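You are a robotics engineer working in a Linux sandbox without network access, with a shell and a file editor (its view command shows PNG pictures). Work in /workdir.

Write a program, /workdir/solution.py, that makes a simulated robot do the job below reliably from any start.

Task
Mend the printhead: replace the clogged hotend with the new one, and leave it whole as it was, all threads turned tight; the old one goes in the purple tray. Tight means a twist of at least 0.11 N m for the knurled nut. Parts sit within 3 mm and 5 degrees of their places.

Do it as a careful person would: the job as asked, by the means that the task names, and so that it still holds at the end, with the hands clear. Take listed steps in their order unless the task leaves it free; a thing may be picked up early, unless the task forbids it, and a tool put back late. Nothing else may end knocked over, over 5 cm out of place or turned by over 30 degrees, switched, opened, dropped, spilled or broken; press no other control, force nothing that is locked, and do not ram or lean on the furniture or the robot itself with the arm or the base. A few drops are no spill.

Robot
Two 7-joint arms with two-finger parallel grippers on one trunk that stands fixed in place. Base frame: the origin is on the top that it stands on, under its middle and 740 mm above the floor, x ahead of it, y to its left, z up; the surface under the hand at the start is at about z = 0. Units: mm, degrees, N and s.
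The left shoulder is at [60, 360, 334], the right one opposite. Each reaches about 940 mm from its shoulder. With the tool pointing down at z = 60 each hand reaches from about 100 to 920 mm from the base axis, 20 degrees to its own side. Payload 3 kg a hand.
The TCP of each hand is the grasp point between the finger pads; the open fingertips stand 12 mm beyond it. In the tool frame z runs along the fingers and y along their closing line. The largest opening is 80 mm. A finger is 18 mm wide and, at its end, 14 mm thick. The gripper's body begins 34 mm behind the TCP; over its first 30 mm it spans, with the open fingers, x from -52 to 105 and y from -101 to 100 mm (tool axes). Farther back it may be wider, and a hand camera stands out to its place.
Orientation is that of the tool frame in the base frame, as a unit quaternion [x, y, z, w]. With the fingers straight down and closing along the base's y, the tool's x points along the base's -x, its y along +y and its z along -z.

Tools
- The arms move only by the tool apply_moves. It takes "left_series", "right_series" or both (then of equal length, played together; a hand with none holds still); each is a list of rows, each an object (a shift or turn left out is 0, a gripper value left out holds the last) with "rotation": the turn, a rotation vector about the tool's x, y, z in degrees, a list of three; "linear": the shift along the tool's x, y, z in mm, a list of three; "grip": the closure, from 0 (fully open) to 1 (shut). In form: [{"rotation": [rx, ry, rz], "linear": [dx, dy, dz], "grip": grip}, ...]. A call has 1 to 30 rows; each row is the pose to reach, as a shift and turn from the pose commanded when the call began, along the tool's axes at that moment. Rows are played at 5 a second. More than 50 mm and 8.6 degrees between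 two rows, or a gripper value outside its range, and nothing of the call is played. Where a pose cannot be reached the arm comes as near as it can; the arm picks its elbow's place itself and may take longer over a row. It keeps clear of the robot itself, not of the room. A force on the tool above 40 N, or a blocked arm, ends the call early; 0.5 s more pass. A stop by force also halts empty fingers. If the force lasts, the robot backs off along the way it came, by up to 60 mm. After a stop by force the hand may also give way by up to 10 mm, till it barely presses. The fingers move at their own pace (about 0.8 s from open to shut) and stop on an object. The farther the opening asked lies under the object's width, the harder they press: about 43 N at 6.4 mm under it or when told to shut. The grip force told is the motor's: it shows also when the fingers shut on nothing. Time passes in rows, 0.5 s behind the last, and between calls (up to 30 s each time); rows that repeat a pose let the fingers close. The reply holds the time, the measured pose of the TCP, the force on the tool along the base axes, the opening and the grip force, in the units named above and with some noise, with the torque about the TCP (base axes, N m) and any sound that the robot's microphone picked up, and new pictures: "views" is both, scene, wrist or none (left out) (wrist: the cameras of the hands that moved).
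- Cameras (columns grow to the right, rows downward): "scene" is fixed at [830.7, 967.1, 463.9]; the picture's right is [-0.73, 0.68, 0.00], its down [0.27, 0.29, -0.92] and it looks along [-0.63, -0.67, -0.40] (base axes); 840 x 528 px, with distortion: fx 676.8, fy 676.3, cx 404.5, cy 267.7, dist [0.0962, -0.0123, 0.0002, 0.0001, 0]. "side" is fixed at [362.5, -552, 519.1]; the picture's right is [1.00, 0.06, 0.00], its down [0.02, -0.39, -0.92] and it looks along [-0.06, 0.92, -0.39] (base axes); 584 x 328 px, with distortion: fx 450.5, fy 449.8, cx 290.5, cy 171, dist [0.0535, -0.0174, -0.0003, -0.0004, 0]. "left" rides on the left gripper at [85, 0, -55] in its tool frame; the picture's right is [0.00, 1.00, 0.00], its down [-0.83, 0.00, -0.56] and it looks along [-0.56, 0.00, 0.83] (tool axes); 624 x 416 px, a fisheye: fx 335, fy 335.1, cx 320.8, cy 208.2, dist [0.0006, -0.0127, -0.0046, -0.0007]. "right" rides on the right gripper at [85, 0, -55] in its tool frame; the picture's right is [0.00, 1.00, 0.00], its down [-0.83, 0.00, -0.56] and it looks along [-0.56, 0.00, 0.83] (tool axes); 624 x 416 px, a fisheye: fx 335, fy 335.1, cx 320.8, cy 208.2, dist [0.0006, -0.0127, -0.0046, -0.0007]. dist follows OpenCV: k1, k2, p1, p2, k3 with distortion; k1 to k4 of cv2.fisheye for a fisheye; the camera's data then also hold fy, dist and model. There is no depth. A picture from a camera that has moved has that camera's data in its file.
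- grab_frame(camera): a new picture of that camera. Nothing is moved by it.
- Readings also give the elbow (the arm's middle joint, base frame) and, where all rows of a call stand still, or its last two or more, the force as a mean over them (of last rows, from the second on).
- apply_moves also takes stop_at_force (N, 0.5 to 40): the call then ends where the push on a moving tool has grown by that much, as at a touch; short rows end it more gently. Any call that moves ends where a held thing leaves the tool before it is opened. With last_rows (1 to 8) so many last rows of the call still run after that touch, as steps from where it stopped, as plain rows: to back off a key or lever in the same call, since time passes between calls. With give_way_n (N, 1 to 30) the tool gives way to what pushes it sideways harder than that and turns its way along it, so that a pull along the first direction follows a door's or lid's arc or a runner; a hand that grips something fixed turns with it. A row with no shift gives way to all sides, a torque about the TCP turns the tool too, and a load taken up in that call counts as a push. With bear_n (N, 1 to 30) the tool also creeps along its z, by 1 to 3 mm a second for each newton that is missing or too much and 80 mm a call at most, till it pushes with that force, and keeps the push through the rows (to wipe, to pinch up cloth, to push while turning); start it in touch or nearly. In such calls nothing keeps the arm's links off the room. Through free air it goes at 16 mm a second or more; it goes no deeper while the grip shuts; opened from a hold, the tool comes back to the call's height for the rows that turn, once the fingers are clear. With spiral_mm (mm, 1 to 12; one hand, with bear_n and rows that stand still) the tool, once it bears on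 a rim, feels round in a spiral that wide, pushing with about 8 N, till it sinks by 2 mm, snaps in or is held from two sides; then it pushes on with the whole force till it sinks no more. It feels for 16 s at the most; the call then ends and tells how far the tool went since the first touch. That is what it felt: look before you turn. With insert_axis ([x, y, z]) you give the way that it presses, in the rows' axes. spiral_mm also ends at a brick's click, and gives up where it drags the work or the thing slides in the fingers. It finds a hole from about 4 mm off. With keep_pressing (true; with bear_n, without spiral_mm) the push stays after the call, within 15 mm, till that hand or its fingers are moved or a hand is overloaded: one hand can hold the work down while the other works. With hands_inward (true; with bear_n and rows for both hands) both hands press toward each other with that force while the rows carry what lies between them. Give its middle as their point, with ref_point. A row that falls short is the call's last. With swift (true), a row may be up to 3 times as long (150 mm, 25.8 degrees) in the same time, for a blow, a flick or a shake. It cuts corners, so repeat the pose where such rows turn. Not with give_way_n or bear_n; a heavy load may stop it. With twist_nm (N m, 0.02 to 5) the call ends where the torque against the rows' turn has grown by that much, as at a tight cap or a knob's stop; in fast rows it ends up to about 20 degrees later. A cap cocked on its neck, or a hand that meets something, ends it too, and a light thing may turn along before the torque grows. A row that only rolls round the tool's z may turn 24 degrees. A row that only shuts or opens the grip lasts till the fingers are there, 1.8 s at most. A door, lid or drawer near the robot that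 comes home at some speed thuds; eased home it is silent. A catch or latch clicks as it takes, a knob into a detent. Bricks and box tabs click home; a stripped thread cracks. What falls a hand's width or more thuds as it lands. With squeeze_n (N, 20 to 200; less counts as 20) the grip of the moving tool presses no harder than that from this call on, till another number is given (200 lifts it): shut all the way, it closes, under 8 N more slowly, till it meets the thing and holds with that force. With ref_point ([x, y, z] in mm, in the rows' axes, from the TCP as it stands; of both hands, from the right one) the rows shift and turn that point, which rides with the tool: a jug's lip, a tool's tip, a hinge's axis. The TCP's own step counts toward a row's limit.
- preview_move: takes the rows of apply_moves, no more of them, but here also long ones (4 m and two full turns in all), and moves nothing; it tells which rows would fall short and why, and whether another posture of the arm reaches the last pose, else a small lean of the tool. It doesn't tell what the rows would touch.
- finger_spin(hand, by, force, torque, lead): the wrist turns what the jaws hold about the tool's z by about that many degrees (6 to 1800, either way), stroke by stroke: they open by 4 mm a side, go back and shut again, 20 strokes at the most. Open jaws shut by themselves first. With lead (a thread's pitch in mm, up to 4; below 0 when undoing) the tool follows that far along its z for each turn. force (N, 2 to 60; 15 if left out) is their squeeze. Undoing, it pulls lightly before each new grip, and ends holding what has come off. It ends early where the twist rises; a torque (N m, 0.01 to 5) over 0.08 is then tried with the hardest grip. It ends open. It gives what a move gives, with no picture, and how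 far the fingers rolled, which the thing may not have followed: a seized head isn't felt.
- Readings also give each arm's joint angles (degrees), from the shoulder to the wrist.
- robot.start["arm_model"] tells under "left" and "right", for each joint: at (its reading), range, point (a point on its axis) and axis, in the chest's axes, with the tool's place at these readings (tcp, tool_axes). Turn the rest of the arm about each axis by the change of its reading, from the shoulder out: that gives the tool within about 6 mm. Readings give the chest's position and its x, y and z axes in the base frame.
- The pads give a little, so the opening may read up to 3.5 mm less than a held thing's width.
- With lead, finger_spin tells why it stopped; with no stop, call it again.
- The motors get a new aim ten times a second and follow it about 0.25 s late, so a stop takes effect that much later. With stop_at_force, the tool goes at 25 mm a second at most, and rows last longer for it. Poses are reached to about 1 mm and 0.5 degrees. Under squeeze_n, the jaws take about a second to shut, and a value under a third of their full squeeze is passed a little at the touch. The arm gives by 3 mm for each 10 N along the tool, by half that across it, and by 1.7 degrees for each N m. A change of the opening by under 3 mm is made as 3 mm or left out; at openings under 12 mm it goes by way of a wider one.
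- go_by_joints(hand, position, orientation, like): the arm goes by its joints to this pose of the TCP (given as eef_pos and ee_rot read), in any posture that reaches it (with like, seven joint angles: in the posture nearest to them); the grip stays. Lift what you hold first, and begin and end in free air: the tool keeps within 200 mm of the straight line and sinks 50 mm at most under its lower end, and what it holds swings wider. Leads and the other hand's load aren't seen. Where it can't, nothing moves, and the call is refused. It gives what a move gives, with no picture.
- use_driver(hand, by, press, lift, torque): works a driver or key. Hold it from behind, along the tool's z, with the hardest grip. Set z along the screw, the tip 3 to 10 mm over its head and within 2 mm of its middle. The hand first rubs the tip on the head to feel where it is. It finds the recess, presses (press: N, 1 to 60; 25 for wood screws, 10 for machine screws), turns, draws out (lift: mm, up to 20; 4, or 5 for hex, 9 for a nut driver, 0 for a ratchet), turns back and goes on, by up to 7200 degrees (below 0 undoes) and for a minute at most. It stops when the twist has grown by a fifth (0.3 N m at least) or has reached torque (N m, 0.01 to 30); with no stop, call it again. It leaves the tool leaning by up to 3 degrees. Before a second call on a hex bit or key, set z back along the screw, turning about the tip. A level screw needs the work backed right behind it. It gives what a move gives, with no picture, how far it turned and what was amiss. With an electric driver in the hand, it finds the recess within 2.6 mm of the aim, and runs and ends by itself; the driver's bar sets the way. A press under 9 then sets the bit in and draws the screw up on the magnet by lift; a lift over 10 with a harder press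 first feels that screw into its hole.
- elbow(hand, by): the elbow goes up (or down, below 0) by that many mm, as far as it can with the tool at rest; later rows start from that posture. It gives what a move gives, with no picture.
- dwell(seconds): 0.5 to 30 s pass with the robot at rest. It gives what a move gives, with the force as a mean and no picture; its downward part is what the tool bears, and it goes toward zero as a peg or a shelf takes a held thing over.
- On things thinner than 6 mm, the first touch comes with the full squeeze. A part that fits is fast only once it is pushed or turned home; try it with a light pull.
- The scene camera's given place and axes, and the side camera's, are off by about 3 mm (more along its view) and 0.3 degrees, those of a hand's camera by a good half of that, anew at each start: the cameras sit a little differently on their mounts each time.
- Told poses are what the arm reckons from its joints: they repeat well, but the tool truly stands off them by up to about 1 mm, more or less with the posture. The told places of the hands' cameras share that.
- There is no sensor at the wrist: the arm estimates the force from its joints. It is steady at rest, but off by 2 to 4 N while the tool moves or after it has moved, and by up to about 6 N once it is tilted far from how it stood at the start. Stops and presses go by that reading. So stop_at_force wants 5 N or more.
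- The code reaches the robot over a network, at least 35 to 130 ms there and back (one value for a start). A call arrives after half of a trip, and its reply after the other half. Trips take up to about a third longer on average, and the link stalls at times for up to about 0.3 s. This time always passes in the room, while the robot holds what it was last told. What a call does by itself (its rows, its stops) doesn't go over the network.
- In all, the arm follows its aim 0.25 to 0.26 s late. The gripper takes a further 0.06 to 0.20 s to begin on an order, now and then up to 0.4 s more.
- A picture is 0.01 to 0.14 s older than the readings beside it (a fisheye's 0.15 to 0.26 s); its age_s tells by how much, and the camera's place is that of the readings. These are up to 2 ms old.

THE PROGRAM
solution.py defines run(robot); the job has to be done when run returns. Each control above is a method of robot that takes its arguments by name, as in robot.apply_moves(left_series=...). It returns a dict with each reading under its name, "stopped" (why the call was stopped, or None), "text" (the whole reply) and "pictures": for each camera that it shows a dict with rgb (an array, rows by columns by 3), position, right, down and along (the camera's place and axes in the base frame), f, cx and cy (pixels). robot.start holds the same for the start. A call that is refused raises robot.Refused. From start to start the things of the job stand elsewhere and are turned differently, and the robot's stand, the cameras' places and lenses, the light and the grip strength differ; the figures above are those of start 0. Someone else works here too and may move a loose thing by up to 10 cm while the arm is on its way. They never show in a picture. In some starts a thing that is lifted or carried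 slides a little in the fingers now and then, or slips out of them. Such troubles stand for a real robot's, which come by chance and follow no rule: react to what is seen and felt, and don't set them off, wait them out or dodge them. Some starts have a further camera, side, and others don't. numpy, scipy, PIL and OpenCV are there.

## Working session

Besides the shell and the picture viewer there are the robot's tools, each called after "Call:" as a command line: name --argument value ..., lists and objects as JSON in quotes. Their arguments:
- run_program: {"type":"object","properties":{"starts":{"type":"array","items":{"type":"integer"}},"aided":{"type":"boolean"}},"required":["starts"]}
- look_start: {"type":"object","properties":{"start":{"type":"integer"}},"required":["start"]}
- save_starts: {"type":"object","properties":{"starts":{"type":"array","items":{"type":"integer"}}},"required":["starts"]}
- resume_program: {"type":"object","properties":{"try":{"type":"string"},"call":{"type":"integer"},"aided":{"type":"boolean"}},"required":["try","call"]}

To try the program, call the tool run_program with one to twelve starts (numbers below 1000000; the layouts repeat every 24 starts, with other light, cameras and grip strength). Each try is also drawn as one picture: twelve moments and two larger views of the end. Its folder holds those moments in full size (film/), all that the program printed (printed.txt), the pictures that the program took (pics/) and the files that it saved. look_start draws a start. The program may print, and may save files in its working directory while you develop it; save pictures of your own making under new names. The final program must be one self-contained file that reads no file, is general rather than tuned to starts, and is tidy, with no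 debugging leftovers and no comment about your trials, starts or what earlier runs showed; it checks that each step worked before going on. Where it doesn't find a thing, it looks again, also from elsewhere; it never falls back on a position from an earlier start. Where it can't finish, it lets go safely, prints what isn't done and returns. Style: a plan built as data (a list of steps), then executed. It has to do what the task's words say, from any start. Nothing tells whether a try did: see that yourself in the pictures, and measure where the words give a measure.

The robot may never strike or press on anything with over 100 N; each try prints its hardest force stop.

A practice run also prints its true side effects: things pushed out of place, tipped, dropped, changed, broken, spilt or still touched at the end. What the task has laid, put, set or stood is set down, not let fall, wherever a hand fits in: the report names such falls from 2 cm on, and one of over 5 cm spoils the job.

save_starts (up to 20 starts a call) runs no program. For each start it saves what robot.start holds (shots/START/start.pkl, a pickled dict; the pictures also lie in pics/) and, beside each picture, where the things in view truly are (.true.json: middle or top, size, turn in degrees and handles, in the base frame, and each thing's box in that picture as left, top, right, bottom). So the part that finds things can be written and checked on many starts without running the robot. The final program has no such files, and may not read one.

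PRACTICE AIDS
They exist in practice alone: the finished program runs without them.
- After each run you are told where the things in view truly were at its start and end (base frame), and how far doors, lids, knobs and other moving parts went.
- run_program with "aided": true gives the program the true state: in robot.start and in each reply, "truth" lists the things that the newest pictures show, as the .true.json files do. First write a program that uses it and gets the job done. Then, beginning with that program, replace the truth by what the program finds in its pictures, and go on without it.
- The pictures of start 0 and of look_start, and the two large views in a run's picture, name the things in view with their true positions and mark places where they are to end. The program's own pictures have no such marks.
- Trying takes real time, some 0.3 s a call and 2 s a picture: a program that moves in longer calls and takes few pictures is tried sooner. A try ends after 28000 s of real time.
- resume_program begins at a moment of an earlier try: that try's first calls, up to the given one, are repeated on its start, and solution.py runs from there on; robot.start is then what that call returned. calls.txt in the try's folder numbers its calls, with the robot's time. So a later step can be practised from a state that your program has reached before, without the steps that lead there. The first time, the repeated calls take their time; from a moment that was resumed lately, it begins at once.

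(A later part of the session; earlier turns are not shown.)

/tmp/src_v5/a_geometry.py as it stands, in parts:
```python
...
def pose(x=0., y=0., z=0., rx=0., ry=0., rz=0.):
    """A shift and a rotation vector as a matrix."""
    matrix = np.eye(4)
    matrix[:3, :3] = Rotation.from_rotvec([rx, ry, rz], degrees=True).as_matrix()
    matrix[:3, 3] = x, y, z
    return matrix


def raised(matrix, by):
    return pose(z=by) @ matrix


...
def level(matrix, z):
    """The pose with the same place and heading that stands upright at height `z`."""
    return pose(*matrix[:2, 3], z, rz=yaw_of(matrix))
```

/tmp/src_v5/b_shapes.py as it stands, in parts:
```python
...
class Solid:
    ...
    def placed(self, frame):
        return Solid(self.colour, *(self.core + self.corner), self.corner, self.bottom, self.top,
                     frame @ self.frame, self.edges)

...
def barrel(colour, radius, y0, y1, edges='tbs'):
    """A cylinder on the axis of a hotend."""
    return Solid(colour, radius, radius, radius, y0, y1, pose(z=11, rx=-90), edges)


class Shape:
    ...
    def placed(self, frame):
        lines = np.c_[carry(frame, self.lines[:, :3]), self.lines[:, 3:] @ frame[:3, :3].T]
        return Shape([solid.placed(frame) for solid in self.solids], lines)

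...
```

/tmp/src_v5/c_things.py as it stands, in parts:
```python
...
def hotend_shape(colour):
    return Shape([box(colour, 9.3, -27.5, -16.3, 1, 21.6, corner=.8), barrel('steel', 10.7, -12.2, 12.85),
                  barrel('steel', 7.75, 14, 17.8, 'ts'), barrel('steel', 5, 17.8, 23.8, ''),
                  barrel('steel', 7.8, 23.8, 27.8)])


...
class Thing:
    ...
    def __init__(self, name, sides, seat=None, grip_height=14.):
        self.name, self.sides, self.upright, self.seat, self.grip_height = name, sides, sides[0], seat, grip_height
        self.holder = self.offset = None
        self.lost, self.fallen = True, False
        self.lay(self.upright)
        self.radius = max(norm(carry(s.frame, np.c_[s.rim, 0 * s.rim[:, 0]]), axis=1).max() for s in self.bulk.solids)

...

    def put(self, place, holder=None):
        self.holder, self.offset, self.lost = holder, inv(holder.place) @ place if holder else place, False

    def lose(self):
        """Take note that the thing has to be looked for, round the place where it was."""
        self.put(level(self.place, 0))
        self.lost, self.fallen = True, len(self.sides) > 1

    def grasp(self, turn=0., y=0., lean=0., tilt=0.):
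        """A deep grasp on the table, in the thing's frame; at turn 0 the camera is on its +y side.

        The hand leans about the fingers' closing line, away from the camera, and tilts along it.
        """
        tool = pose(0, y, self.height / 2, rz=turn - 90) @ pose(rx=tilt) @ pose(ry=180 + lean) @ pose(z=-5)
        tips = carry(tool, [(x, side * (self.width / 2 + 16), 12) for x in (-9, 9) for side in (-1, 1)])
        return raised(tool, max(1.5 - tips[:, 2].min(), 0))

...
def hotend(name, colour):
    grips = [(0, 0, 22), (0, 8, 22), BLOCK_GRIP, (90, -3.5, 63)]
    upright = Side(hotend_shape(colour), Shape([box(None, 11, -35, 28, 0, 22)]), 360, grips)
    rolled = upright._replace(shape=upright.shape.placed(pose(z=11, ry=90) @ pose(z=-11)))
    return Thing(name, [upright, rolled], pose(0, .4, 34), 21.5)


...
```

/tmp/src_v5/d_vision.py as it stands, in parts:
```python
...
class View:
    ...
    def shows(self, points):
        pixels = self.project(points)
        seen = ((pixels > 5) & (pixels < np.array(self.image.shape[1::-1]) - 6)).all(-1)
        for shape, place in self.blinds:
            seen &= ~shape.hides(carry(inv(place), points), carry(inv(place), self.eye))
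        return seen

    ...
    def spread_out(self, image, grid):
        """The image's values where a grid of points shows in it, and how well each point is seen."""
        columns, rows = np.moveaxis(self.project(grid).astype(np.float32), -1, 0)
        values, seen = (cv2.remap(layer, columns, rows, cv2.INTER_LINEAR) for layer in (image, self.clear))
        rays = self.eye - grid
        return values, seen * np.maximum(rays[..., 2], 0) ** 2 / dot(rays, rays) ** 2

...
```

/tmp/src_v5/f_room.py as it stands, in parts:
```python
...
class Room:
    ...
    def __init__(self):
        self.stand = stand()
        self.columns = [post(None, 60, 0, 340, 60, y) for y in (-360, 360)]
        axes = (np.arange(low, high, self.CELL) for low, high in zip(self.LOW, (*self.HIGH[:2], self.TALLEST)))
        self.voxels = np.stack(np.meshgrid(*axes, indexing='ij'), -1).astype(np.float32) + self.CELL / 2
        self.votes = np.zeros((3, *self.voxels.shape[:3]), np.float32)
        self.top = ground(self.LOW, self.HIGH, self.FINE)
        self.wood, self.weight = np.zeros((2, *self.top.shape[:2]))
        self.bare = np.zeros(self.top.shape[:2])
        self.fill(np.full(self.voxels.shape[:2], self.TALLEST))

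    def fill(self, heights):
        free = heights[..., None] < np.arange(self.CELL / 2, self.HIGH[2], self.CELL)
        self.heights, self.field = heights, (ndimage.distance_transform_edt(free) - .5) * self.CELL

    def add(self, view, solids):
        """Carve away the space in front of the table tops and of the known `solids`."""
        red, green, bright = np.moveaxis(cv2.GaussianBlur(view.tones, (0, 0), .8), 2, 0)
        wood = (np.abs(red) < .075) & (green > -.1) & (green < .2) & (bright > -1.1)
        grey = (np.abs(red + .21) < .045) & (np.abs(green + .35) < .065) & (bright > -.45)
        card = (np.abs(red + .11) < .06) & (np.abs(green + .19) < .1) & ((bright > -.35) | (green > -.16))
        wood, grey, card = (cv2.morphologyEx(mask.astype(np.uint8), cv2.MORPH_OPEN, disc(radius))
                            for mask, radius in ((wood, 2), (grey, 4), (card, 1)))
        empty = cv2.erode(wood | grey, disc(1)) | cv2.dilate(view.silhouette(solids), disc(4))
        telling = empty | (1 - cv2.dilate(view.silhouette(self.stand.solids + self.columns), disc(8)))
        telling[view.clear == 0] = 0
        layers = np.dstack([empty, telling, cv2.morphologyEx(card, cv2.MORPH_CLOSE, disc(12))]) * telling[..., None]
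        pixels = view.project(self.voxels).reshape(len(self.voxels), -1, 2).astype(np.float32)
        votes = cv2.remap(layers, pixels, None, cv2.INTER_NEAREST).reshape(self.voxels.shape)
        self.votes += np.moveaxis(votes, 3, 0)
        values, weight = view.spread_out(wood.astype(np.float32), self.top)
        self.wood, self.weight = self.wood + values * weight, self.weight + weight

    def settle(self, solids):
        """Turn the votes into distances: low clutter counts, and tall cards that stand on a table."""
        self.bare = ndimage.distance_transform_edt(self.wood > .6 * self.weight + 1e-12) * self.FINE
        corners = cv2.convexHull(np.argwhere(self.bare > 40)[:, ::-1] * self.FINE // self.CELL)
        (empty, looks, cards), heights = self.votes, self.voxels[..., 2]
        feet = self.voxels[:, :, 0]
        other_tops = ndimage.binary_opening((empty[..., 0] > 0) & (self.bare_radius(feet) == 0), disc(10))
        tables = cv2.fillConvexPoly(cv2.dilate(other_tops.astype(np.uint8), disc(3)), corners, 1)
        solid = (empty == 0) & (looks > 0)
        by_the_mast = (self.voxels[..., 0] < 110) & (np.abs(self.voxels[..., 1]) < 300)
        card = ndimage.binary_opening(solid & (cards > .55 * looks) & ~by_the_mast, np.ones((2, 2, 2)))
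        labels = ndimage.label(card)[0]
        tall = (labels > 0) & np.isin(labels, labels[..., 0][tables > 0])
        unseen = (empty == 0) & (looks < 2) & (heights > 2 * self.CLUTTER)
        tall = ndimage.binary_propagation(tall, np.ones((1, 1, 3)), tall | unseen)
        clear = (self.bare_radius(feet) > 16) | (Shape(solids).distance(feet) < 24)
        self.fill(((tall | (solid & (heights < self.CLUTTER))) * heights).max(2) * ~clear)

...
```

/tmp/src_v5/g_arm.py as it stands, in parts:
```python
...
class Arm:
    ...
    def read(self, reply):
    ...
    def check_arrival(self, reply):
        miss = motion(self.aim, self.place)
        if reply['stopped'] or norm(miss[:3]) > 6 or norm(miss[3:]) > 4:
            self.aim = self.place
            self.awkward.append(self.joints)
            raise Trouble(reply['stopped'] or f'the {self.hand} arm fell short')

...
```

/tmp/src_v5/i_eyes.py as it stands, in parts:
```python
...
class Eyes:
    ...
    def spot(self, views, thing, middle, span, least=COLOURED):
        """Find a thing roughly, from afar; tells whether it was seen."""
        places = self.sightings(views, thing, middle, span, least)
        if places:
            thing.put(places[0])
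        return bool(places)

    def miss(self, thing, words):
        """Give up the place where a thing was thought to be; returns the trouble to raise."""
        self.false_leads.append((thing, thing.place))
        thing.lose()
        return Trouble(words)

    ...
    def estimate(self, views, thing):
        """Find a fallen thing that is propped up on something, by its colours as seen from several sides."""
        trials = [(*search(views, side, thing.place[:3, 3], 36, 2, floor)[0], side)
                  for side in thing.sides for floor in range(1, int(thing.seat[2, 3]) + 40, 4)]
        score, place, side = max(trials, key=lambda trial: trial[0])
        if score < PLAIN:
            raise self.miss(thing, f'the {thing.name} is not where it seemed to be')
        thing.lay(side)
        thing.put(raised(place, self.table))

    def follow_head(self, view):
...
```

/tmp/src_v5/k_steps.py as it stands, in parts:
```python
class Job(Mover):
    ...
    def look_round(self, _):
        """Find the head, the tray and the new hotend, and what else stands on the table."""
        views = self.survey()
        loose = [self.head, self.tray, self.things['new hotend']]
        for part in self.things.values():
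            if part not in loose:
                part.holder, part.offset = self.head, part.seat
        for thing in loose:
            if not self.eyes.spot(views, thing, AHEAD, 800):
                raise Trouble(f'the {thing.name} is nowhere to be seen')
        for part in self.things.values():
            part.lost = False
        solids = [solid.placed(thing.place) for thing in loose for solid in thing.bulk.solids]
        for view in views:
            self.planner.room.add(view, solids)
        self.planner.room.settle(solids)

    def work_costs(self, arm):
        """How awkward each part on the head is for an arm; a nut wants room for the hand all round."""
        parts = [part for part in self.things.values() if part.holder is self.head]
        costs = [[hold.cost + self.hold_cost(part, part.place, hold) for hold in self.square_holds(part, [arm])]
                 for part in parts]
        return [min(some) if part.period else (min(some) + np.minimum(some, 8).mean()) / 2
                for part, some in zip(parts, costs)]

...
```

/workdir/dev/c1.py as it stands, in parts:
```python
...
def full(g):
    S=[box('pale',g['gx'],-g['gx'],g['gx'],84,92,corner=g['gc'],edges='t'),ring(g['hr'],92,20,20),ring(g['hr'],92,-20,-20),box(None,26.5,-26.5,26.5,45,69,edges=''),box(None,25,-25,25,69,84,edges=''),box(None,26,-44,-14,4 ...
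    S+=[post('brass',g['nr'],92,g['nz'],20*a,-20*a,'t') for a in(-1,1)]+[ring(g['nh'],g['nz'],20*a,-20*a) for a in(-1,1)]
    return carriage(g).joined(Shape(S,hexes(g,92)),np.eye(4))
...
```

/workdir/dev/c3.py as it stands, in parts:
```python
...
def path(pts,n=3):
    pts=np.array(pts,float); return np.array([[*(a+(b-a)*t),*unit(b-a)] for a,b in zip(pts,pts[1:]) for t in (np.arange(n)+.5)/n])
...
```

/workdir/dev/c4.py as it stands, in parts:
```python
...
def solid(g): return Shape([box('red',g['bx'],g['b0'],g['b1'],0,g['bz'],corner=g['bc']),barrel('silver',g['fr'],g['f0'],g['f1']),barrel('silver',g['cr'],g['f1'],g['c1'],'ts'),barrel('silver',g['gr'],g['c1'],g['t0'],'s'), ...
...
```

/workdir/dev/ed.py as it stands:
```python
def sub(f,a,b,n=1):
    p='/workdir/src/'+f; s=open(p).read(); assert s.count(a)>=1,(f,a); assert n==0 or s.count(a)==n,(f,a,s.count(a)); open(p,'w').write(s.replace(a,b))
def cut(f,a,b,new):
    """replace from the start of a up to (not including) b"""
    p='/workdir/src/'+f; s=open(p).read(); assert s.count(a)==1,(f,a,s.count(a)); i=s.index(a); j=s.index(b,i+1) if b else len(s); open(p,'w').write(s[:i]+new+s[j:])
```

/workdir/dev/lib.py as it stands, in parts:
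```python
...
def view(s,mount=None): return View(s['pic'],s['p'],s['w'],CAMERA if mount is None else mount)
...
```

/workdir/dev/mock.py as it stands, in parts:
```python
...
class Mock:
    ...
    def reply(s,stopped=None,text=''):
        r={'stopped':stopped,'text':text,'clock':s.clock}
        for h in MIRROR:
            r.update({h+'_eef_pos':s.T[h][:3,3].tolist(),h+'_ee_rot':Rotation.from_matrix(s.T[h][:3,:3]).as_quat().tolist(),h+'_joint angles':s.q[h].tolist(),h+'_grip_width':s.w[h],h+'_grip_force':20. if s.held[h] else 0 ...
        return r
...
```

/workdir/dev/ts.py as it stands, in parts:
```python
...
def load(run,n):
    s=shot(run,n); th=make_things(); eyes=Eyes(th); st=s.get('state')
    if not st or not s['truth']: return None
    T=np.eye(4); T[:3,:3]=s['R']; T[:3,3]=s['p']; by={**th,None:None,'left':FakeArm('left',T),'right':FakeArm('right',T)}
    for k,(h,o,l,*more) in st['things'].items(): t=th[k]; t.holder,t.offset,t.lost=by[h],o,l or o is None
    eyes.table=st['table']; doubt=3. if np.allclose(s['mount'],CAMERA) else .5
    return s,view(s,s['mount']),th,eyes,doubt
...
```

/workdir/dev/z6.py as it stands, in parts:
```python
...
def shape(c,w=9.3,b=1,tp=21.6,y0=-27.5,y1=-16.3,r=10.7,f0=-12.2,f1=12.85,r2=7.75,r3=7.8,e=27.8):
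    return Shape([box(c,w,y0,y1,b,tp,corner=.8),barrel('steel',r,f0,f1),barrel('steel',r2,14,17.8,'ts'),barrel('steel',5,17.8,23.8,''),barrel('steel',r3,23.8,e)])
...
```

```bash
cd /workdir/dev; cat mock.py; cat z6.py; cat lib.py shots.py
```

```text
from r3 import *
import traceback, builtins
NAMES=('left0','right0','right1','right2','left1','left2')
class Refused(Exception): pass
def leaflet_gap(Ls,balls):
    out=np.inf
    for L in Ls:
        p=carry(inv(L),balls[...,:3]); a=np.array([-96,0.]); b=np.array([50,265.]); q=p[...,1:]
        def seg(a,b):
            t=np.clip((q-a)@(b-a)/((b-a)@(b-a)),0,1); return norm(q-a-t[...,None]*(b-a),axis=-1)
        d=np.minimum(seg(a,b),seg(np.array([96,0.]),b)); d=np.hypot(d,np.maximum(np.abs(p[...,0])-210,0))
        out=np.minimum(out,(d-balls[...,3]).min())
    return out
def lie(t,side): return side.shape.solids[0].frame@inv(t.upright.shape.solids[0].frame)
def sided(t,side,P):
    spins=[0] if t.period==360 else range(0,360,t.period or 5)
    return max((P@pose(rz=a)@inv(lie(t,side)) for a in spins),key=lambda S:S[2,2])
def settle(t,P):
    side=max(t.sides,key=lambda side:sided(t,side,P)[2,2]); return level(sided(t,side,P),0)@lie(t,side)
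class Mock:
    Refused=Refused
    def __init__(s,l,seed=0,move=0,slip=0,tip=0):
        s.tip=tip; s.slid=[]
        s.l=l; s.rng=np.random.default_rng(seed); s.move=move; s.slip=slip; s.L=leaflets(l)
        st=pickle.load(open(f'/workdir/shots/{l}/start.pkl','rb')); s.q={h:np.array(st[h+'_joint angles'],float) for h in MIRROR}
        s.T={h:skeleton(h,s.q[h][None])[0][0] for h in MIRROR}; s.w={h:80. for h in MIRROR}; s.held={h:None for h in MIRROR}
        s.th=make_things(); H,N,R=things_true(l); s.P={n:H@t.seat for n,t in s.th.items() if t.seat is not None}; s.P.update({'carriage':H,'new hotend':N,'tray':R})
        s.home=dict(s.q); s.clock=0; s.calls=0; s.pics=0; s.gap=np.inf; s.gapat=None; s.wound={'front nut':0,'rear nut':0}; s.start=s.reply(); s.swings=0; s.strokes=0; s.step=''
    def reply(s,stopped=None,text=''):
        r={'stopped':stopped,'text':text,'clock':s.clock}
        for h in MIRROR:
            r.update({h+'_eef_pos':s.T[h][:3,3].tolist(),h+'_ee_rot':Rotation.from_matrix(s.T[h][:3,:3]).as_quat().tolist(),h+'_joint angles':s.q[h].tolist(),h+'_grip_width':s.w[h],h+'_grip_force':20. if s.held[h] else 0.,h+'_contact_force':[0,0,0],h+'_moment':[0,0,0]})
        return r
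    def solve(s,h,T,q,lim=40):
        q0=q; q=q.copy(); Wt=np.array([1,1,1,4,4,4.])
        for it in range(14):
            Ts=skeleton(h,q+np.r_[np.zeros((1,7)),np.eye(7)*.01])[0]; S=inv(Ts[0])@np.r_[Ts[1:],T[None]]
            M=np.c_[S[:,:3,3],Rotation.from_matrix(S[:,:3,:3]).as_rotvec(degrees=True)]*Wt; J=M[:7].T/.01; e=M[7]
            if it>1 and norm(e)<.02: break
            pull=np.clip((s.home[h]-q)*[0,0,.5,0,0,0,0],-6,6) if it==0 else np.zeros(7)
            w=np.ones(7)
            for _ in range(3):
                Jw=J*w; d=w*(pull+Jw.T@np.linalg.solve(Jw@Jw.T+.01*np.eye(6),e-Jw@pull)); out=(q+d<LOWEST)|(q+d>HIGHEST)
                if not out.any(): break
                w[out]*=.02
            q=np.clip(q+d*min(1,15/(np.abs(d).max()+1e-9)),LOWEST,HIGHEST)
        return q if norm(e)<1 and np.abs(q-q0).max()<lim else None
    def check(s,h,Q):
        t,b=skeleton(h,Q); hb=hand_balls(s.w[h]); hs=np.tile(hb,(len(Q),1,1)); hs[...,:3]=hb[:,:3]@t[:,:3,:3].swapaxes(1,2)+t[:,None,:3,3]
        g=leaflet_gap(s.L,np.concatenate([hs,b[:,8:]],1))
        if g<s.gap: s.gap=g; s.gapat=s.step
        if g<10 and '-v' in sys.argv:
            B=np.concatenate([hs,b[:,8:]],1); G=np.array([[leaflet_gap(s.L,x[None]) for x in r] for r in B]); i,j=np.unravel_index(G.argmin(),G.shape)
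            builtins.print('      leaflet %.0f'%g,h,len(Q),i,'ball',j,B[i,j].round(),'room %.0f'%(s.job.planner.room.distance(B[i,j,:3][None])[0]-B[i,j,3]),Q[i].round(),[f.name for f in traceback.extract_stack()[-7:-2]])
    def tools(s,k): (key,rows),=[(a,b) for a,b in k.items() if a.endswith('series')]; h=key[:-7]; return h,rows,[s.T[h]@pose(*r['linear'],*r['rotation']) for r in rows]
    def preview_move(s,**k):
        h,rows,Ts=s.tools(k); q=s.q[h]
        for i,T in enumerate(Ts):
            q=s.solve(h,T,q)
            if q is None and '-v' in sys.argv: builtins.print('      preview short',h,s.q[h].round(),s.T[h][:3,3],'->',T[:3,3],Ts[-1][:3,3],[f.name for f in traceback.extract_stack()[-6:-1]])
            if q is None: return {'text':'hand would fall short: row %d'%(i+1)}
        return {'text':'every row is in reach'}
    def carry(s,h):
        if s.held[h]:
            n=s.held[h][0]; P=s.T[h]@s.held[h][1]
            if n=='carriage': s.P.update({m:P@inv(s.P[n])@Q for m,Q in s.P.items() if m not in (n,'tray') and s.onhead(Q)})
            s.P[n]=P
    def onhead(s,P): return norm((inv(s.P['carriage'])@P)[:2,3])<45
    def drop(s,h):
        n=s.held[h][0]; s.held[h]=None; P=s.P[n]; t=s.th[n]
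        if n=='carriage': return
        if s.onhead(P):
            m=motion(s.P['carriage']@t.seat,P); assert norm(m[:2])<1.5,(n,m)
            s.P[n]=s.P['carriage']@raised(t.seat,0 if t.period else min(s.wound[n],THREAD))
        else: s.P[n]=settle(t,P)
    def apply_moves(s,stop_at_force=None,**k):
        h,rows,Ts=s.tools(k); assert 1<=len(rows)<=30; s.calls+=1; s.clock+=.5
        for r,T in zip(rows,Ts):
            m=motion(s.T[h],T); assert norm(m[:3])<=50 and (norm(m[3:])<=8.6 or norm(m[3:5])<.01 and abs(m[5])<=24.001),m
            s.clock+=.2; q=s.solve(h,T,s.q[h])
            if q is None:
                if '-v' in sys.argv: builtins.print('      short',h,s.q[h].round(),s.T[h][:3,3],'->',T[:3,3],m,[f.name for f in traceback.extract_stack()[-6:-1]])
                return s.reply()
            if s.held[h] and s.held[h][0] in s.wound and s.onhead(s.P[s.held[h][0]]) and s.P[s.held[h][0]][2,3]<98:
                n=s.held[h][0]; s.wound[n]=np.clip(s.wound[n]-m[5]*PITCH/360,0,THREAD+.01)
                if s.wound[n]<THREAD and m[2]<-1 and stop_at_force: return s.reply('force',"row's line")
            if stop_at_force and s.onhead(T) and T[2,3]<(67.5 if norm((inv(s.P['carriage'])@T)[:2,3])>10 else 60) and m[2]>0: return s.reply('force',"row's line")
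            s.T[h],s.q[h]=T,q; s.carry(h); s.check(h,q[None])
            if s.move and T[2,3]<100 and norm((T-s.P['new hotend'])[:2,3])<20:
                s.move=0
                for _ in range(99):
                    P=pose(*circle(s.rng.uniform(0,360))*s.rng.uniform(50,100))@s.P['new hotend']@pose(rz=s.rng.uniform(-30,30))
                    if all(s.th[n].bulk.distance(carry(inv(s.P[n]),P[:3,3]+5*UP))>s.th['new hotend'].radius+12 for n in s.P if n!='new hotend') and stand().distance(P[:3,3]+5*UP)>60 and leaflet_gap(s.L,np.r_[P[:3,3],60][None])>0 and s.job.planner.room.bare_radius(P[None,:3,3])>20: s.P['new hotend']=P; break
            if 'grip' in r:
                w=80*(1-r['grip']); assert 0<=w<=80
                if s.held[h] and w>s.w[h]+1: s.drop(h)
                if not s.held[h] and w<42<s.w[h] and norm((s.P['carriage']@s.th['carriage'].square_grasp(0)-T)[:3,3])<5: s.held[h]='carriage',inv(T)@s.P['carriage']; s.w[h]=41; s.slid.append(T[:2,3])
                if not s.held[h]:
                    c=[(t.upright.bulk.distance(carry(inv(s.P[n]),T[:3,3]+8*T[:3,2]))+.02*norm((s.P[n]-T)[:3,3]),n) for n,t in s.th.items() if t.seat is not None and (s.w[h]>t.width>w or not s.onhead(T))] or [(99,'fan')]
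                    n=min(c)[1]; t=s.th[n]; P=s.P[n]; ax=T[:3,1]; so=t.upright.bulk.solids[0]; dims=np.r_[2*(so.core+so.corner),so.top]
                    if t.period==0 and abs(P[2,2])>.9: k=0; P=P@pose(rz=np.degrees(np.arctan2(*(P[:3,:2].T@ax)[::-1])))
                    else:
                        flat=[k for k in range(3) if abs(P[2,k])<.5]; k=max(flat,key=lambda k: abs(P[:3,k]@ax)); mid=P@so.frame@[0,0,so.top/2,1]
                        d=wrap(np.degrees(np.arctan2(ax[1],ax[0])-np.arctan2(P[1,k],P[0,k])),180); P=pose(*mid[:3],rz=d)@pose(*-mid[:3])@P
                    if min(c)[0]<7 and s.w[h]>dims[k]>w: s.held[h]=n,inv(T)@P; s.w[h]=dims[k]-1-2.4*('hot' in n and k==0 and carry(inv(P),T[:3,3])[1]<-15); s.strokes+=not t.period
                    else: s.w[h]=w
        return s.reply()
    def go_by_joints(s,hand,position,orientation,like):
        like=np.array(like); T=skeleton(hand,like[None])[0][0]; s.calls+=1; s.swings+=1; s.clock+=.7+np.abs(like-s.q[hand]).max()/43
        s.check(hand,np.linspace(s.q[hand],like,40)); s.T[hand],s.q[hand]=T,like; s.home[hand]=like; s.carry(hand)
        if s.held[hand] and s.slip and not s.onhead(T) and s.rng.random()<s.slip and s.job.planner.room.bare_radius(T[None,:3,3])>40:
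            n=s.held[hand][0]; s.drop(hand); s.P[n]=pose(*s.rng.normal(0,8,2))@s.P[n]; t=s.th[n]; s.P[n]=level(s.P[n],0)@pose(rz=s.rng.normal(0,20))@lie(t,t.sides[s.rng.integers(len(t.sides))*s.tip]); return s.reply('lost','lost')
        return s.reply()
    def finger_spin(s,hand,**k): s.clock+=20; return s.reply(None,'rose to the torque')
    def grab_frame(s,camera):
        s.pics+=1
        for n in NAMES:
            sh=SHOTS.setdefault((s.l,n),None) or SHOTS.__setitem__((s.l,n),shot(runof(s.l),n)) or SHOTS[s.l,n]
            if n.startswith(camera) and norm(sh['p']-s.T[camera][:3,3])<3: return {'pictures':{camera:sh['pic']}}
        C=(s.T[camera]@CAMERA)[:3,:3]; return {'pictures':{camera:dict(sh['pic'],rgb=sh['pic']['rgb'],right=C[:,0],down=C[:,1],along=C[:,2],fake=True)}}
SHOTS={}
real_sightings=Eyes.sightings
def m_match(self,view,thing,guess,spans,slack,shape=None):
    P=sided(thing,thing.side,W.P[thing.name]); per=thing.period
    if P[2,2]<.9: return .1,guess
    P=P@pose(rz=(lambda d: d-wrap(d,per) if per else d)(yaw_of(guess)-yaw_of(P))) if abs(P[2,2])>.99 else P
    m=np.abs(motion(guess,P)); ok=(m[:3]<np.array(spans[:3])+2.5+np.array([0,0,3])).all() and m[5]<spans[5]+3 and view.shows(carry(P,[[0,0,20 if thing.radius<50 else 60]])).all()|(thing.radius>60)|bool(thing.holder)
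    return (.8,P@pose(*W.rng.normal(0,.15,2))) if ok else (.1,guess)
def m_sightings(self,views,thing,middle,span,least=.33):
    if not any(v.picture.get('fake') for v in views): return real_sightings(self,views,thing,middle,span)
    P=W.P[thing.name]; px=[v.project(P[None,:3,3])[0] for v in views]
    P=level(max((sided(thing,side,P) for side in thing.sides),key=lambda S:S[2,2]),0)
    return [pose(*W.rng.normal(0,1,2))@P@pose(rz=W.rng.normal(0,3))] if any(10<u<614 and 10<v<287 for u,v in px) and np.abs(P[:2,3]-middle[:2]).max()<span else []
def m_cal(self,arm,views,places): self.head.put(W.P['carriage']); arm.doubt=.5
def m_identify(self,view,thing,doubt):
    P=W.P[thing.name]; side=max(thing.sides,key=lambda side:sided(thing,side,P)[2,2]); thing.lay(side); thing.put(level(sided(thing,side,P),0)); return True
Eyes.match,Eyes.sightings,Eyes.calibrate,Eyes.identify=m_match,m_sightings,m_cal,m_identify
_route=Planner.route
def m_route(self,arm,goal):
    t=time.time(); way=_route(self,arm,goal)
    if '-v' in sys.argv and (way is None or len(way)>3 or time.time()-t>2): builtins.print('      route %.1fs'%(time.time()-t),arm.hand,way and len(way),arm.joints.round(),goal.round(),skeleton(arm.hand,np.array([arm.joints,goal]))[0][:,:3,3].round().tolist(),self.sweep(arm,np.array([arm.joints,goal])).round(),arm.load and arm.load.name)
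    return way
Planner.route=m_route
def trial(l,verbose=False,**k):
    global W
    W=Mock(l,**k); job=W.job=Job(W); out=[]; t0=time.time(); notes=[]
    import lib
    lib.print=lambda *a: notes.append(' '.join(map(str,a)))
    ok=True; tm=[]
    for step in PLAN:
        W.step=step[2]; t=time.time(); c=W.clock; sw=W.swings
        try: ok=perform(job,*step)
        except Exception: notes.append(traceback.format_exc()[-700:]); ok=False
        tm.append(time.time()-t)
        if verbose:
            th=job.things[step[1]]; builtins.print('  %-40s %.1fs cpu %.0f sim %d swings'%(step[2],tm[-1],W.clock-c,W.swings-sw),th.place[:3,3] if th.offset is not None else '',*[(a.hand[0],a.joints.round().astype(int).tolist()) for a in job.arms if np.abs(a.joints-a.rest).max()>40])
        if not ok: break
    del lib.print
    print(l,'OK ' if ok else 'FAIL '+step[2],[a.hand for a in job.team],'sim %.0f calls %d swings %d pics %d strokes %d cpu %.0f max %.0f leaflet %.0f (%s)'%(W.clock,W.calls,W.swings,W.pics,W.strokes,time.time()-t0,max(tm),W.gap,W.gapat),'slid',(W.slid[1]-W.slid[0]).round() if len(W.slid)>1 else '')
    for n in dict.fromkeys(notes): print('     ',n[:900],'x%d'%notes.count(n))
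    return job
if __name__=='__main__':
    kw={a.split('=')[0]:float(a.split('=')[1]) if '.' in a else int(a.split('=')[1]) for a in sys.argv[1:] if '=' in a}
    for l in [int(a) for a in sys.argv[1:] if a.isdigit()] or range(24): trial(l,'-v' in sys.argv,**kw)
from ts import *
from scipy.optimize import minimize
D=[]
for run,n,who,step in index():
    name='old hotend' if 'clogged' in step else 'new hotend' if 'new hotend' in step else None
    if not name or not any(k in who for k in('<over','seated','thread_on','hover<visit','<set_down','visit<pick')): continue
    L=load(run,n)
    if not L: continue
    s,v,th,eyes,doubt=L; t=th[name]; tr=true(s,name)
    if doubt>1 or not tr or tr[1]>1 or t.lost: continue
    g=t.place if t.holder else level(t.place,eyes.table)
    if t.holder is th['carriage']: eyes.follow_head(v); g=th['carriage'].place@t.seat
    q,p=eyes.match(v,t,g,(3,3,0,0,0,4),(1,2,0,0,0,1))
    if norm((p-tr[0])[:2,3])<2.5: D.append((run,n,'held' if 'thread' in who else 'head' if t.holder else 'table',v,t,eyes,p,'nozzle' if carry(inv(p),v.eye)[1]<0 else 'collar'))
def shape(c,w=9.3,b=1,tp=21.6,y0=-27.5,y1=-16.3,r=10.7,f0=-12.2,f1=12.85,r2=7.75,r3=7.8,e=27.8):
    return Shape([box(c,w,y0,y1,b,tp,corner=.8),barrel('steel',r,f0,f1),barrel('steel',r2,14,17.8,'ts'),barrel('steel',5,17.8,23.8,''),barrel('steel',r3,23.8,e)])
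def ev(**k):
    R={}
    for run,n,kind,v,t,eyes,p,side in D:
        sh=shape('red',**k); q,P=eyes.match(v,t,p,(0,0.1,0,0,0,0),(.5,2,2,2,0,1),sh); q0,P0=eyes.match(v,t,p,(0,0.1,0,0,0,0),(.5,2,0,0,0,1),sh)
        R.setdefault((kind,side),[]).append((motion(p,P)[2],q,q0,motion(p,P0)[1]))
    print(k,'q0 %.3f'%np.mean([x[2] for r in R.values() for x in r]),' | '.join('%s %s z%.1f±%.1f q%.2f y%.2f'%(*key,np.mean(r,0)[0],np.std(r,0)[0],np.mean(r,0)[2],np.mean(r,0)[3]) for key,r in sorted(R.items())))
print(len(D)); ev(); ev(r=10.9); ev(w=9.5); ev(r2=7.95,r3=7.95); ev(r=10.9,w=9.5,r2=7.95,r3=7.95); ev(r=11,w=9.5,r2=8,r3=8,e=28); ev(r=10.9,w=9.5,r2=7.95,r3=7.95,tp=21.9,y0=-27.7)
import sys,glob,pickle,os,time; sys.path.insert(0,'/workdir/dev')
from shots import shot,sheet,gam
for _f in sorted(glob.glob('/workdir/src/[a-z]_*.py')): exec(compile(open(_f).read(),_f,'exec'))
np.set_printoptions(precision=2,suppress=True,linewidth=200)
OFF = {'head carriage': 24, 'neck clamp': 0, 'cooling duct': -9, 'clogged hotend': -3.5, 'new hotend': -3.5}
def tpose(s,name,k=0):
    c=[t for t in s['truth'] if t['name']==name][k]
    ctr=c.get('centre') or c['top']; z=c['foot_top_z'][0] if 'foot_top_z' in c else 0
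    return pose(ctr[0],ctr[1],z,rz=c['yaw'])@pose(0,-OFF.get(name,0),0)
def view(s,mount=None): return View(s['pic'],s['p'],s['w'],CAMERA if mount is None else mount)
def draw(v,shape,place,sc=3,pad=25,size=None):
    px,n,_=sight(v,shape,place,[0]); off=np.arange(-2,2.1,.5); c=v.contrast(px,n,off); k=c.argmax(1)
    x0,y0=np.maximum(px.min(0)-pad,0).astype(int); x1,y1=np.minimum(px.max(0)+pad,[624,416]).astype(int)
    if size: sc=min(size/(x1-x0),size/(y1-y0))
    im=cv2.resize(gam(v.picture['rgb'][y0:y1,x0:x1]),None,fx=sc,fy=sc,interpolation=cv2.INTER_CUBIC)
    for (u,w),kk,cc in zip(px,k,c.max(1)):
        cv2.circle(im,(int(((u-x0+.5)*sc-.5)*8),int(((w-y0+.5)*sc-.5)*8)),11,(0,0,255) if cc<4.5 else (0,255,0) if abs(off[kk])<.6 else (255,0,0),-1,cv2.LINE_AA,3)
    return im
import sys,pickle,cv2,numpy as np
def shot(run,name): return pickle.load(open(f'/workdir/runs/{run}/shot_{name}.pkl','rb'))
def sheet(ims,names,cols,out='/tmp/m.png'):
    ims=[np.ascontiguousarray(i) for i in ims]
    for i,n in zip(ims,names): cv2.putText(i,str(n),(4,16),0,0.55,(255,255,0),1)
    h=max(i.shape[0] for i in ims); w=max(i.shape[1] for i in ims)
    W=np.zeros((h*((len(ims)+cols-1)//cols),w*cols,3),np.uint8)
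    for k,i in enumerate(ims): W[k//cols*h:k//cols*h+i.shape[0],k%cols*w:k%cols*w+i.shape[1]]=i
    cv2.imwrite(out,W[...,::-1])
def gam(im,g=0.65): return (255*(im/255.)**g).astype(np.uint8)
if __name__=='__main__':
    run,cols,sc,crop=sys.argv[1:5]; x0,y0,x1,y1=map(int,crop.split(','))
    names=sys.argv[5:]
    ims=[cv2.resize(gam(shot(n.split(':')[0] if ':' in n else run,n.split(':')[-1])['pic']['rgb'][y0:y1,x0:x1]),None,fx=float(sc),fy=float(sc),interpolation=cv2.INTER_CUBIC) for n in names]
    sheet(ims,names,int(cols))
```

```bash
cd /workdir/runs; for d in 0[12]*_start*; do [ -f $d/log.txt ] && grep -q "slipped\|askew" $d/log.txt && { echo "== $d"; grep -B1 "slipped\|askew" $d/log.txt | cut -c1-230; }; done 2>/dev/null | head -60; cat ../dev/z3.py
```

```text
== 018_start168
125 194.3 26+25s r swing<travel<approach [331.6 340.  134.9] e[-64.9   4.4 -20.1] dq[-10.  -4.  15.  13.   3. -15. -53.] F [-1  0  0] w 16.7 0.0 [ 62  42   8  92  -8  29 -52] heard: thud stopped (right hand): the held thing left t
!!! Trying to fetch new hotend: the new hotend slipped out of the fingers
--
194 332.0  0+ 5s l swing<travel<approach [283.9 609.9 104.2] e[-62.9 -11.  -23. ] dq[ 16.   8. -15.  10.   9.  -6.   3.] F [ 2 -1  0] w 17.8 0.0 [ 50  16 -93 160  44  38 -41] stopped (left hand): the held thing left the tool; the 
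!!! Trying to dump new hotend: the new hotend slipped out of the fingers
== 018_start185
        match best new hotend q 0.58 [ 0.01  0.01 -0.07  0.    0.   -0.04] true d[ 0.4 -0.1] dz -0.2 dyaw -0.6 tilt 0
!!! Trying to fetch new hotend: the new hotend sat askew in the fingers
== 018_start187
252 526.9  0+ 8s l swing<travel<approach [385.  627.9 205.3] e[40.3 -0.9 50.3] dq[-12.  -4.  17.  -2.  -3.   1.   4.] F [ 1 -1  0] w 16.1 0.0 [-20 -13 -20 155 -14  30  80] heard: thud stopped (left hand): the held thing left the t
!!! Trying to put_aside new hotend: the new hotend slipped out of the fingers
== 020_start187
312 673.2 12+39s l swing<travel<approach [405.8 367.6 197.8] e[ -8.1  11.1 -13.7] dq[-2.  4.  1. -0. -1. -1.  0.] F [-1  0 -1] w 15.4 0.0 [  40   -9  -65  152 -135  -23  -76] heard: thud stopped (left hand): the held thing left th
!!! Trying to put the clogged hotend in the purple tray: the old hotend slipped out of the fingers
== 023_start240
281 563.1  0+ 3s r rise<approach<bring [186.5   3.6 135.7] n6 e[ 0.1  0.1 19.3] F [ 1  0 -1] w 18.0 0.0 [  60   -4   12  159    2   25 -133] stopped in row 6 (right hand): the held thing left the tool; the commanded pose is now th
!!! Trying to put the clogged hotend in the purple tray: the old hotend slipped out of the fingers
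--
430 816.6  0+13s l go<swing<travel [434.9 514.5 408. ] e[ 14.5   2.4 -56.9] dq[ 2.  8. -2. -0. -3.  1.  2.] F [-1 -2 -5] w 15.8 0.0 [ -10  -47  -14  161   -7   30 -178] heard: thud stopped (left hand): the held thing left the tool
!!! Trying to put in the new hotend: the new hotend slipped out of the fingers
== 023_start259
440 777.5  0+ 3s l move<set_down<check_load [396.4 350.2  58.3] n1 e[ 0.1 -0.4 -0.5] F [ 0  0 -1] w 62.1 0.0 [ -6   7   6 166  -6   7  -4]
!!! Trying to put on the shroud: the shroud sat askew in the fingers
from lib import *
def roompic(bare,heights,pts=()):
    H=cv2.resize(heights.astype(np.float32),None,fx=3,fy=3,interpolation=cv2.INTER_NEAREST)[:bare.shape[0],:bare.shape[1]]
    im=np.zeros((*bare.shape,3),np.uint8); im[bare>0]=(190,170,120); im[H>0]=(90,90,200); im[H>50]=(255,60,60)
    for p in pts: cv2.circle(im,(int((p[1]+960)/4),int((p[0]+260)/4)),4,(0,255,0),-1)
    return cv2.resize(im[::-1,::-1],None,fx=1.5,fy=1.5,interpolation=cv2.INTER_NEAREST)
if __name__=='__main__':
    bare,h=pickle.load(open('../runs/023_start243/room.pkl','rb')); a=roompic(bare,h,[(676,62),(586,21)])
    r=Room(); st=shot('023_start243',7)['state']['things']; th=make_things()
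    for n,(ho,o,*_) in st.items(): th[n].offset=o
    solids=[s.placed(th[n].offset) for n in('carriage','tray','new hotend') for s in th[n].bulk.solids]
    for k in (1,2,3,4,5,6,30,31,32): r.add(view(shot('023_start243',k)),solids)
    t=time.time(); r.settle(solids); print(time.time()-t); sheet([a,roompic(r.bare,r.heights,[(676,62),(586,21)])],['start','with find views'],2)
```

```bash
cd /workdir/runs; grep "==== step" 023_start242/log.txt 023_start243/log.txt | cut -c1-140; ls 023_start243 | grep -v "shot_\|state_" ; head -3 023_start243/calls.txt | cut -c1-300
```

```text
023_start242/log.txt:==== step 0 find the things after call 0 clock 0.0 real 0
023_start242/log.txt:==== step 1 get the head into easy reach after call 29 clock 41.9 real 109
023_start242/log.txt:==== step 2 measure the head after call 44 clock 80.5 real 245
023_start242/log.txt:==== step 3 undo the front nut after call 56 clock 104.9 real 298
023_start242/log.txt:==== step 4 undo the rear nut after call 94 clock 200.6 real 766
023_start242/log.txt:==== step 5 take off the grille after call 129 clock 292.0 real 1736
023_start242/log.txt:==== step 6 take off the fan after call 151 clock 320.2 real 1829
023_start242/log.txt:==== step 7 take off the shroud after call 174 clock 350.1 real 1912
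023_start242/log.txt:==== step 8 take off the cooling duct after call 198 clock 383.3 real 2003
023_start242/log.txt:==== step 9 take off the neck clamp after call 221 clock 413.1 real 2102
023_start242/log.txt:==== step 10 put the clogged hotend in the purple tray after call 243 clock 439.7 real 2200
023_start242/log.txt:==== step 11 put in the new hotend after call 267 clock 481.0 real 2331
023_start242/log.txt:==== step 12 put on the neck clamp after call 314 clock 557.4 real 2562
023_start242/log.txt:==== step 13 put on the cooling duct after call 339 clock 583.4 real 2643
023_start242/log.txt:==== step 14 put on the shroud after call 364 clock 611.3 real 2719
023_start242/log.txt:==== step 15 put on the fan after call 391 clock 644.0 real 2827
023_start242/log.txt:==== step 16 put on the grille after call 418 clock 672.5 real 2979
023_start242/log.txt:==== step 17 turn the rear nut tight after call 443 clock 698.5 real 3101
023_start242/log.txt:==== step 18 turn the front nut tight after call 487 clock 808.1 real 4624
023_start242/log.txt:==== step 19 leave the head where it stood after call 542 clock 983.7 real 5950
023_start242/log.txt:==== step 20 take the hands away after call 557 clock 1004.8 real 6032
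023_start243/log.txt:==== step 0 find the things after call 0 clock 0.0 real 0
023_start243/log.txt:==== step 1 get the head into easy reach after call 29 clock 42.2 real 110
023_start243/log.txt:==== step 2 measure the head after call 48 clock 105.5 real 341
023_start243/log.txt:==== step 3 undo the front nut after call 62 clock 135.4 real 406
023_start243/log.txt:==== step 4 undo the rear nut after call 94 clock 223.3 real 892
023_start243/log.txt:==== step 5 take off the grille after call 128 clock 310.8 real 1750
023_start243/log.txt:==== step 6 take off the fan after call 150 clock 338.0 real 1836
023_start243/log.txt:==== step 7 take off the shroud after call 172 clock 368.1 real 1925
023_start243/log.txt:==== step 8 take off the cooling duct after call 196 clock 402.2 real 2045
023_start243/log.txt:==== step 9 take off the neck clamp after call 220 clock 437.6 real 2168
023_start243/log.txt:==== step 10 put the clogged hotend in the purple tray after call 242 clock 466.7 real 2272
calls.txt
film
film.png
log.txt
pics
printed.txt
room.pkl
solution.py
1 0.4 s preview_move
2 1.6 s apply_moves
3 4.5 s go_by_joints
```

```bash
cd /workdir/dev; cat > /tmp/fix1.py <<'EOF'
import sys; sys.path.insert(0,'/workdir/dev')
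from ed import *
# 1 hotend model
sub('c_things.py',"barrel('steel', 10.7, -12.2, 12.85)","barrel('steel', 10.9, -12.2, 12.85)")
sub('c_things.py',"barrel('steel', 7.75, 14, 17.8, 'ts')","barrel('steel', 7.9, 14, 17.8, 'ts')")
sub('c_things.py',"barrel('steel', 7.8, 23.8, 27.8)","barrel('steel', 7.9, 23.8, 27.8)")
sub('c_things.py',"pose(0, .4, 34)","pose(0, .1, 34)")
# 4 origin
sub('c_things.py',"""        self.holder = self.offset = None
        self.lost, self.fallen = True, False
""","""        self.holder = self.offset = self.origin = None
        self.lost, self.sure, self.fallen = True, False, False
""")
cut('c_things.py',"    def put(self, place, holder=None):","    def grasp(",'''    def put(self, place, holder=None):
        self.holder, self.offset = holder, inv(holder.place) @ place if holder else place
        self.lost, self.sure = False, True

    def suppose(self, place):
        """Take a place on the table for the thing's, till it has been seen there from nearby."""
        self.origin = level(self.place, 0) if self.sure else self.origin
        self.holder, self.offset, self.lost, self.sure = None, place, False, False

    def lose(self):
        """Take note that the thing has to be looked for, round the place where it last was for sure."""
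        self.suppose(level(self.place, 0) if self.sure or self.origin is None else self.origin)
        self.lost, self.fallen = True, len(self.sides) > 1

''')
sub('i_eyes.py',"            thing.put(places[0])\n","            thing.suppose(places[0])\n")
sub('i_eyes.py',"        thing.put(raised(place, self.table))\n","        thing.suppose(raised(place, self.table))\n")
sub('k_steps.py',"""            if part not in loose:
                part.holder, part.offset = self.head, part.seat
""","""            if part not in loose:
                part.holder, part.offset, part.sure = self.head, part.seat, True
""")
# 5 room
cut('f_room.py',"        self.wood, self.weight = np.zeros((2, *self.top.shape[:2]))","    def fill(",'''        self.bare = np.zeros(self.top.shape[:2])
        self.fill(np.full(self.voxels.shape[:2], self.TALLEST))

''')
sub('f_room.py','''        """Carve away the space in front of the table tops and of the known `solids`."""''','''        """Carve away the space in front of the table tops and of the known `solids`; returns where wood shows."""''')
sub('f_room.py',"""        values, weight = view.spread_out(wood.astype(np.float32), self.top)
        self.wood, self.weight = self.wood + values * weight, self.weight + weight

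    def settle(self, solids):
        \"\"\"Turn the votes into distances: low clutter counts, and tall cards that stand on a table.\"\"\"
        self.bare = ndimage.distance_transform_edt(self.wood > .6 * self.weight + 1e-12) * self.FINE
""","""        return view.spread_out(wood.astype(np.float32), self.top)

    def learn(self, views, things):
        \"\"\"Add the free space that these views show; low clutter counts, and tall cards that stand on a table.\"\"\"
        solids = [solid.placed(thing.place) for thing in things for solid in thing.bulk.solids
                  if not (thing.holder or thing.lost)]
        wood, weight = np.array([self.add(view, solids) for view in views]).swapaxes(0, 1)
        shown = (wood * weight).sum(0) > .6 * weight.sum(0) + 1e-12
        self.bare = ndimage.distance_transform_edt(shown | (self.bare > 0)) * self.FINE
""")
sub('f_room.py',"        self.fill(((tall | (solid & (heights < self.CLUTTER))) * heights).max(2) * ~clear)","        self.fill(np.minimum(((tall | (solid & (heights < self.CLUTTER))) * heights).max(2) * ~clear, self.heights))")
s=open('/workdir/src/f_room.py').read().rstrip('\n')+'\n\n\n'; open('/workdir/src/f_room.py','w').write(s)
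s=open('/workdir/src/g_arm.py').read().lstrip('\n'); open('/workdir/src/g_arm.py','w').write(s)
cut('k_steps.py',"        solids = [solid.placed(thing.place) for thing in loose","    def work_costs(","""        self.planner.room.learn(views, loose)

""")
# 8 drag
sub('g_arm.py',"""        if reply['stopped'] or norm(miss[:3]) > 6 or norm(miss[3:]) > 4:""","""        dragging = self.load and self.load.seat is None
        if reply['stopped'] or norm(miss[:3]) > (12 if dragging else 6) or norm(miss[3:]) > 4:""")
EOF
python3 /tmp/fix1.py; grep -n "room.add\|room.settle\|\.settle(" /workdir/src/*.py mock.py r3.py harness.py; head -20 r3.py
```

```text
r3.py:11:    for n in ('left0','left1','left2','right0','right1','right2'): room.add(view(shot(runof(l),n)),solids)
r3.py:12:    room.settle(solids); return room
from r2 import *
import kin
def things_true(l):
    T=truthof(l); c=T['head carriage'][0]; H=pose(*c['centre'][:2],0,rz=c['yaw'])@pose(0,-24)
    c=T['new hotend'][0]; N=pose(*c['centre'][:2],0,rz=c['yaw'])@pose(0,3.5)
    c=T['purple tray'][0]; R=pose(*(c.get('centre') or c['top'])[:2],0,rz=c['yaw'])
    return H,N,R
def room_of(l):
    H,N,R=things_true(l); room=Room()
    solids=[box(None,58,-54,102,0,13).placed(H),box(None,31,-45,92,0,66).placed(H),box(None,29,-29,29,0,104).placed(H),box(None,11,-35,28,0,22).placed(N),box(None,70,-55,55,0,28,corner=12).placed(R)]
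    for n in ('left0','left1','left2','right0','right1','right2'): room.add(view(shot(runof(l),n)),solids)
    room.settle(solids); return room
if __name__=='__main__':
    T=kin.down(30,20); P=pose(400,100,100); P[:3,:3]=T
    for h in ('left','right'):
        Q=postures(h,P); t,b=skeleton(h,Q); print(len(Q),np.abs(t-P).max())
    ims=[]
    for l in range(24):
        t=time.time(); room=room_of(l); dt=time.time()-t
        im=cv2.applyColorMap((room.heights/280*255).astype(np.uint8),cv2.COLORMAP_TURBO)[...,::-1]; im=cv2.resize(im,None,fx=3,fy=3,interpolation=0).copy()
```

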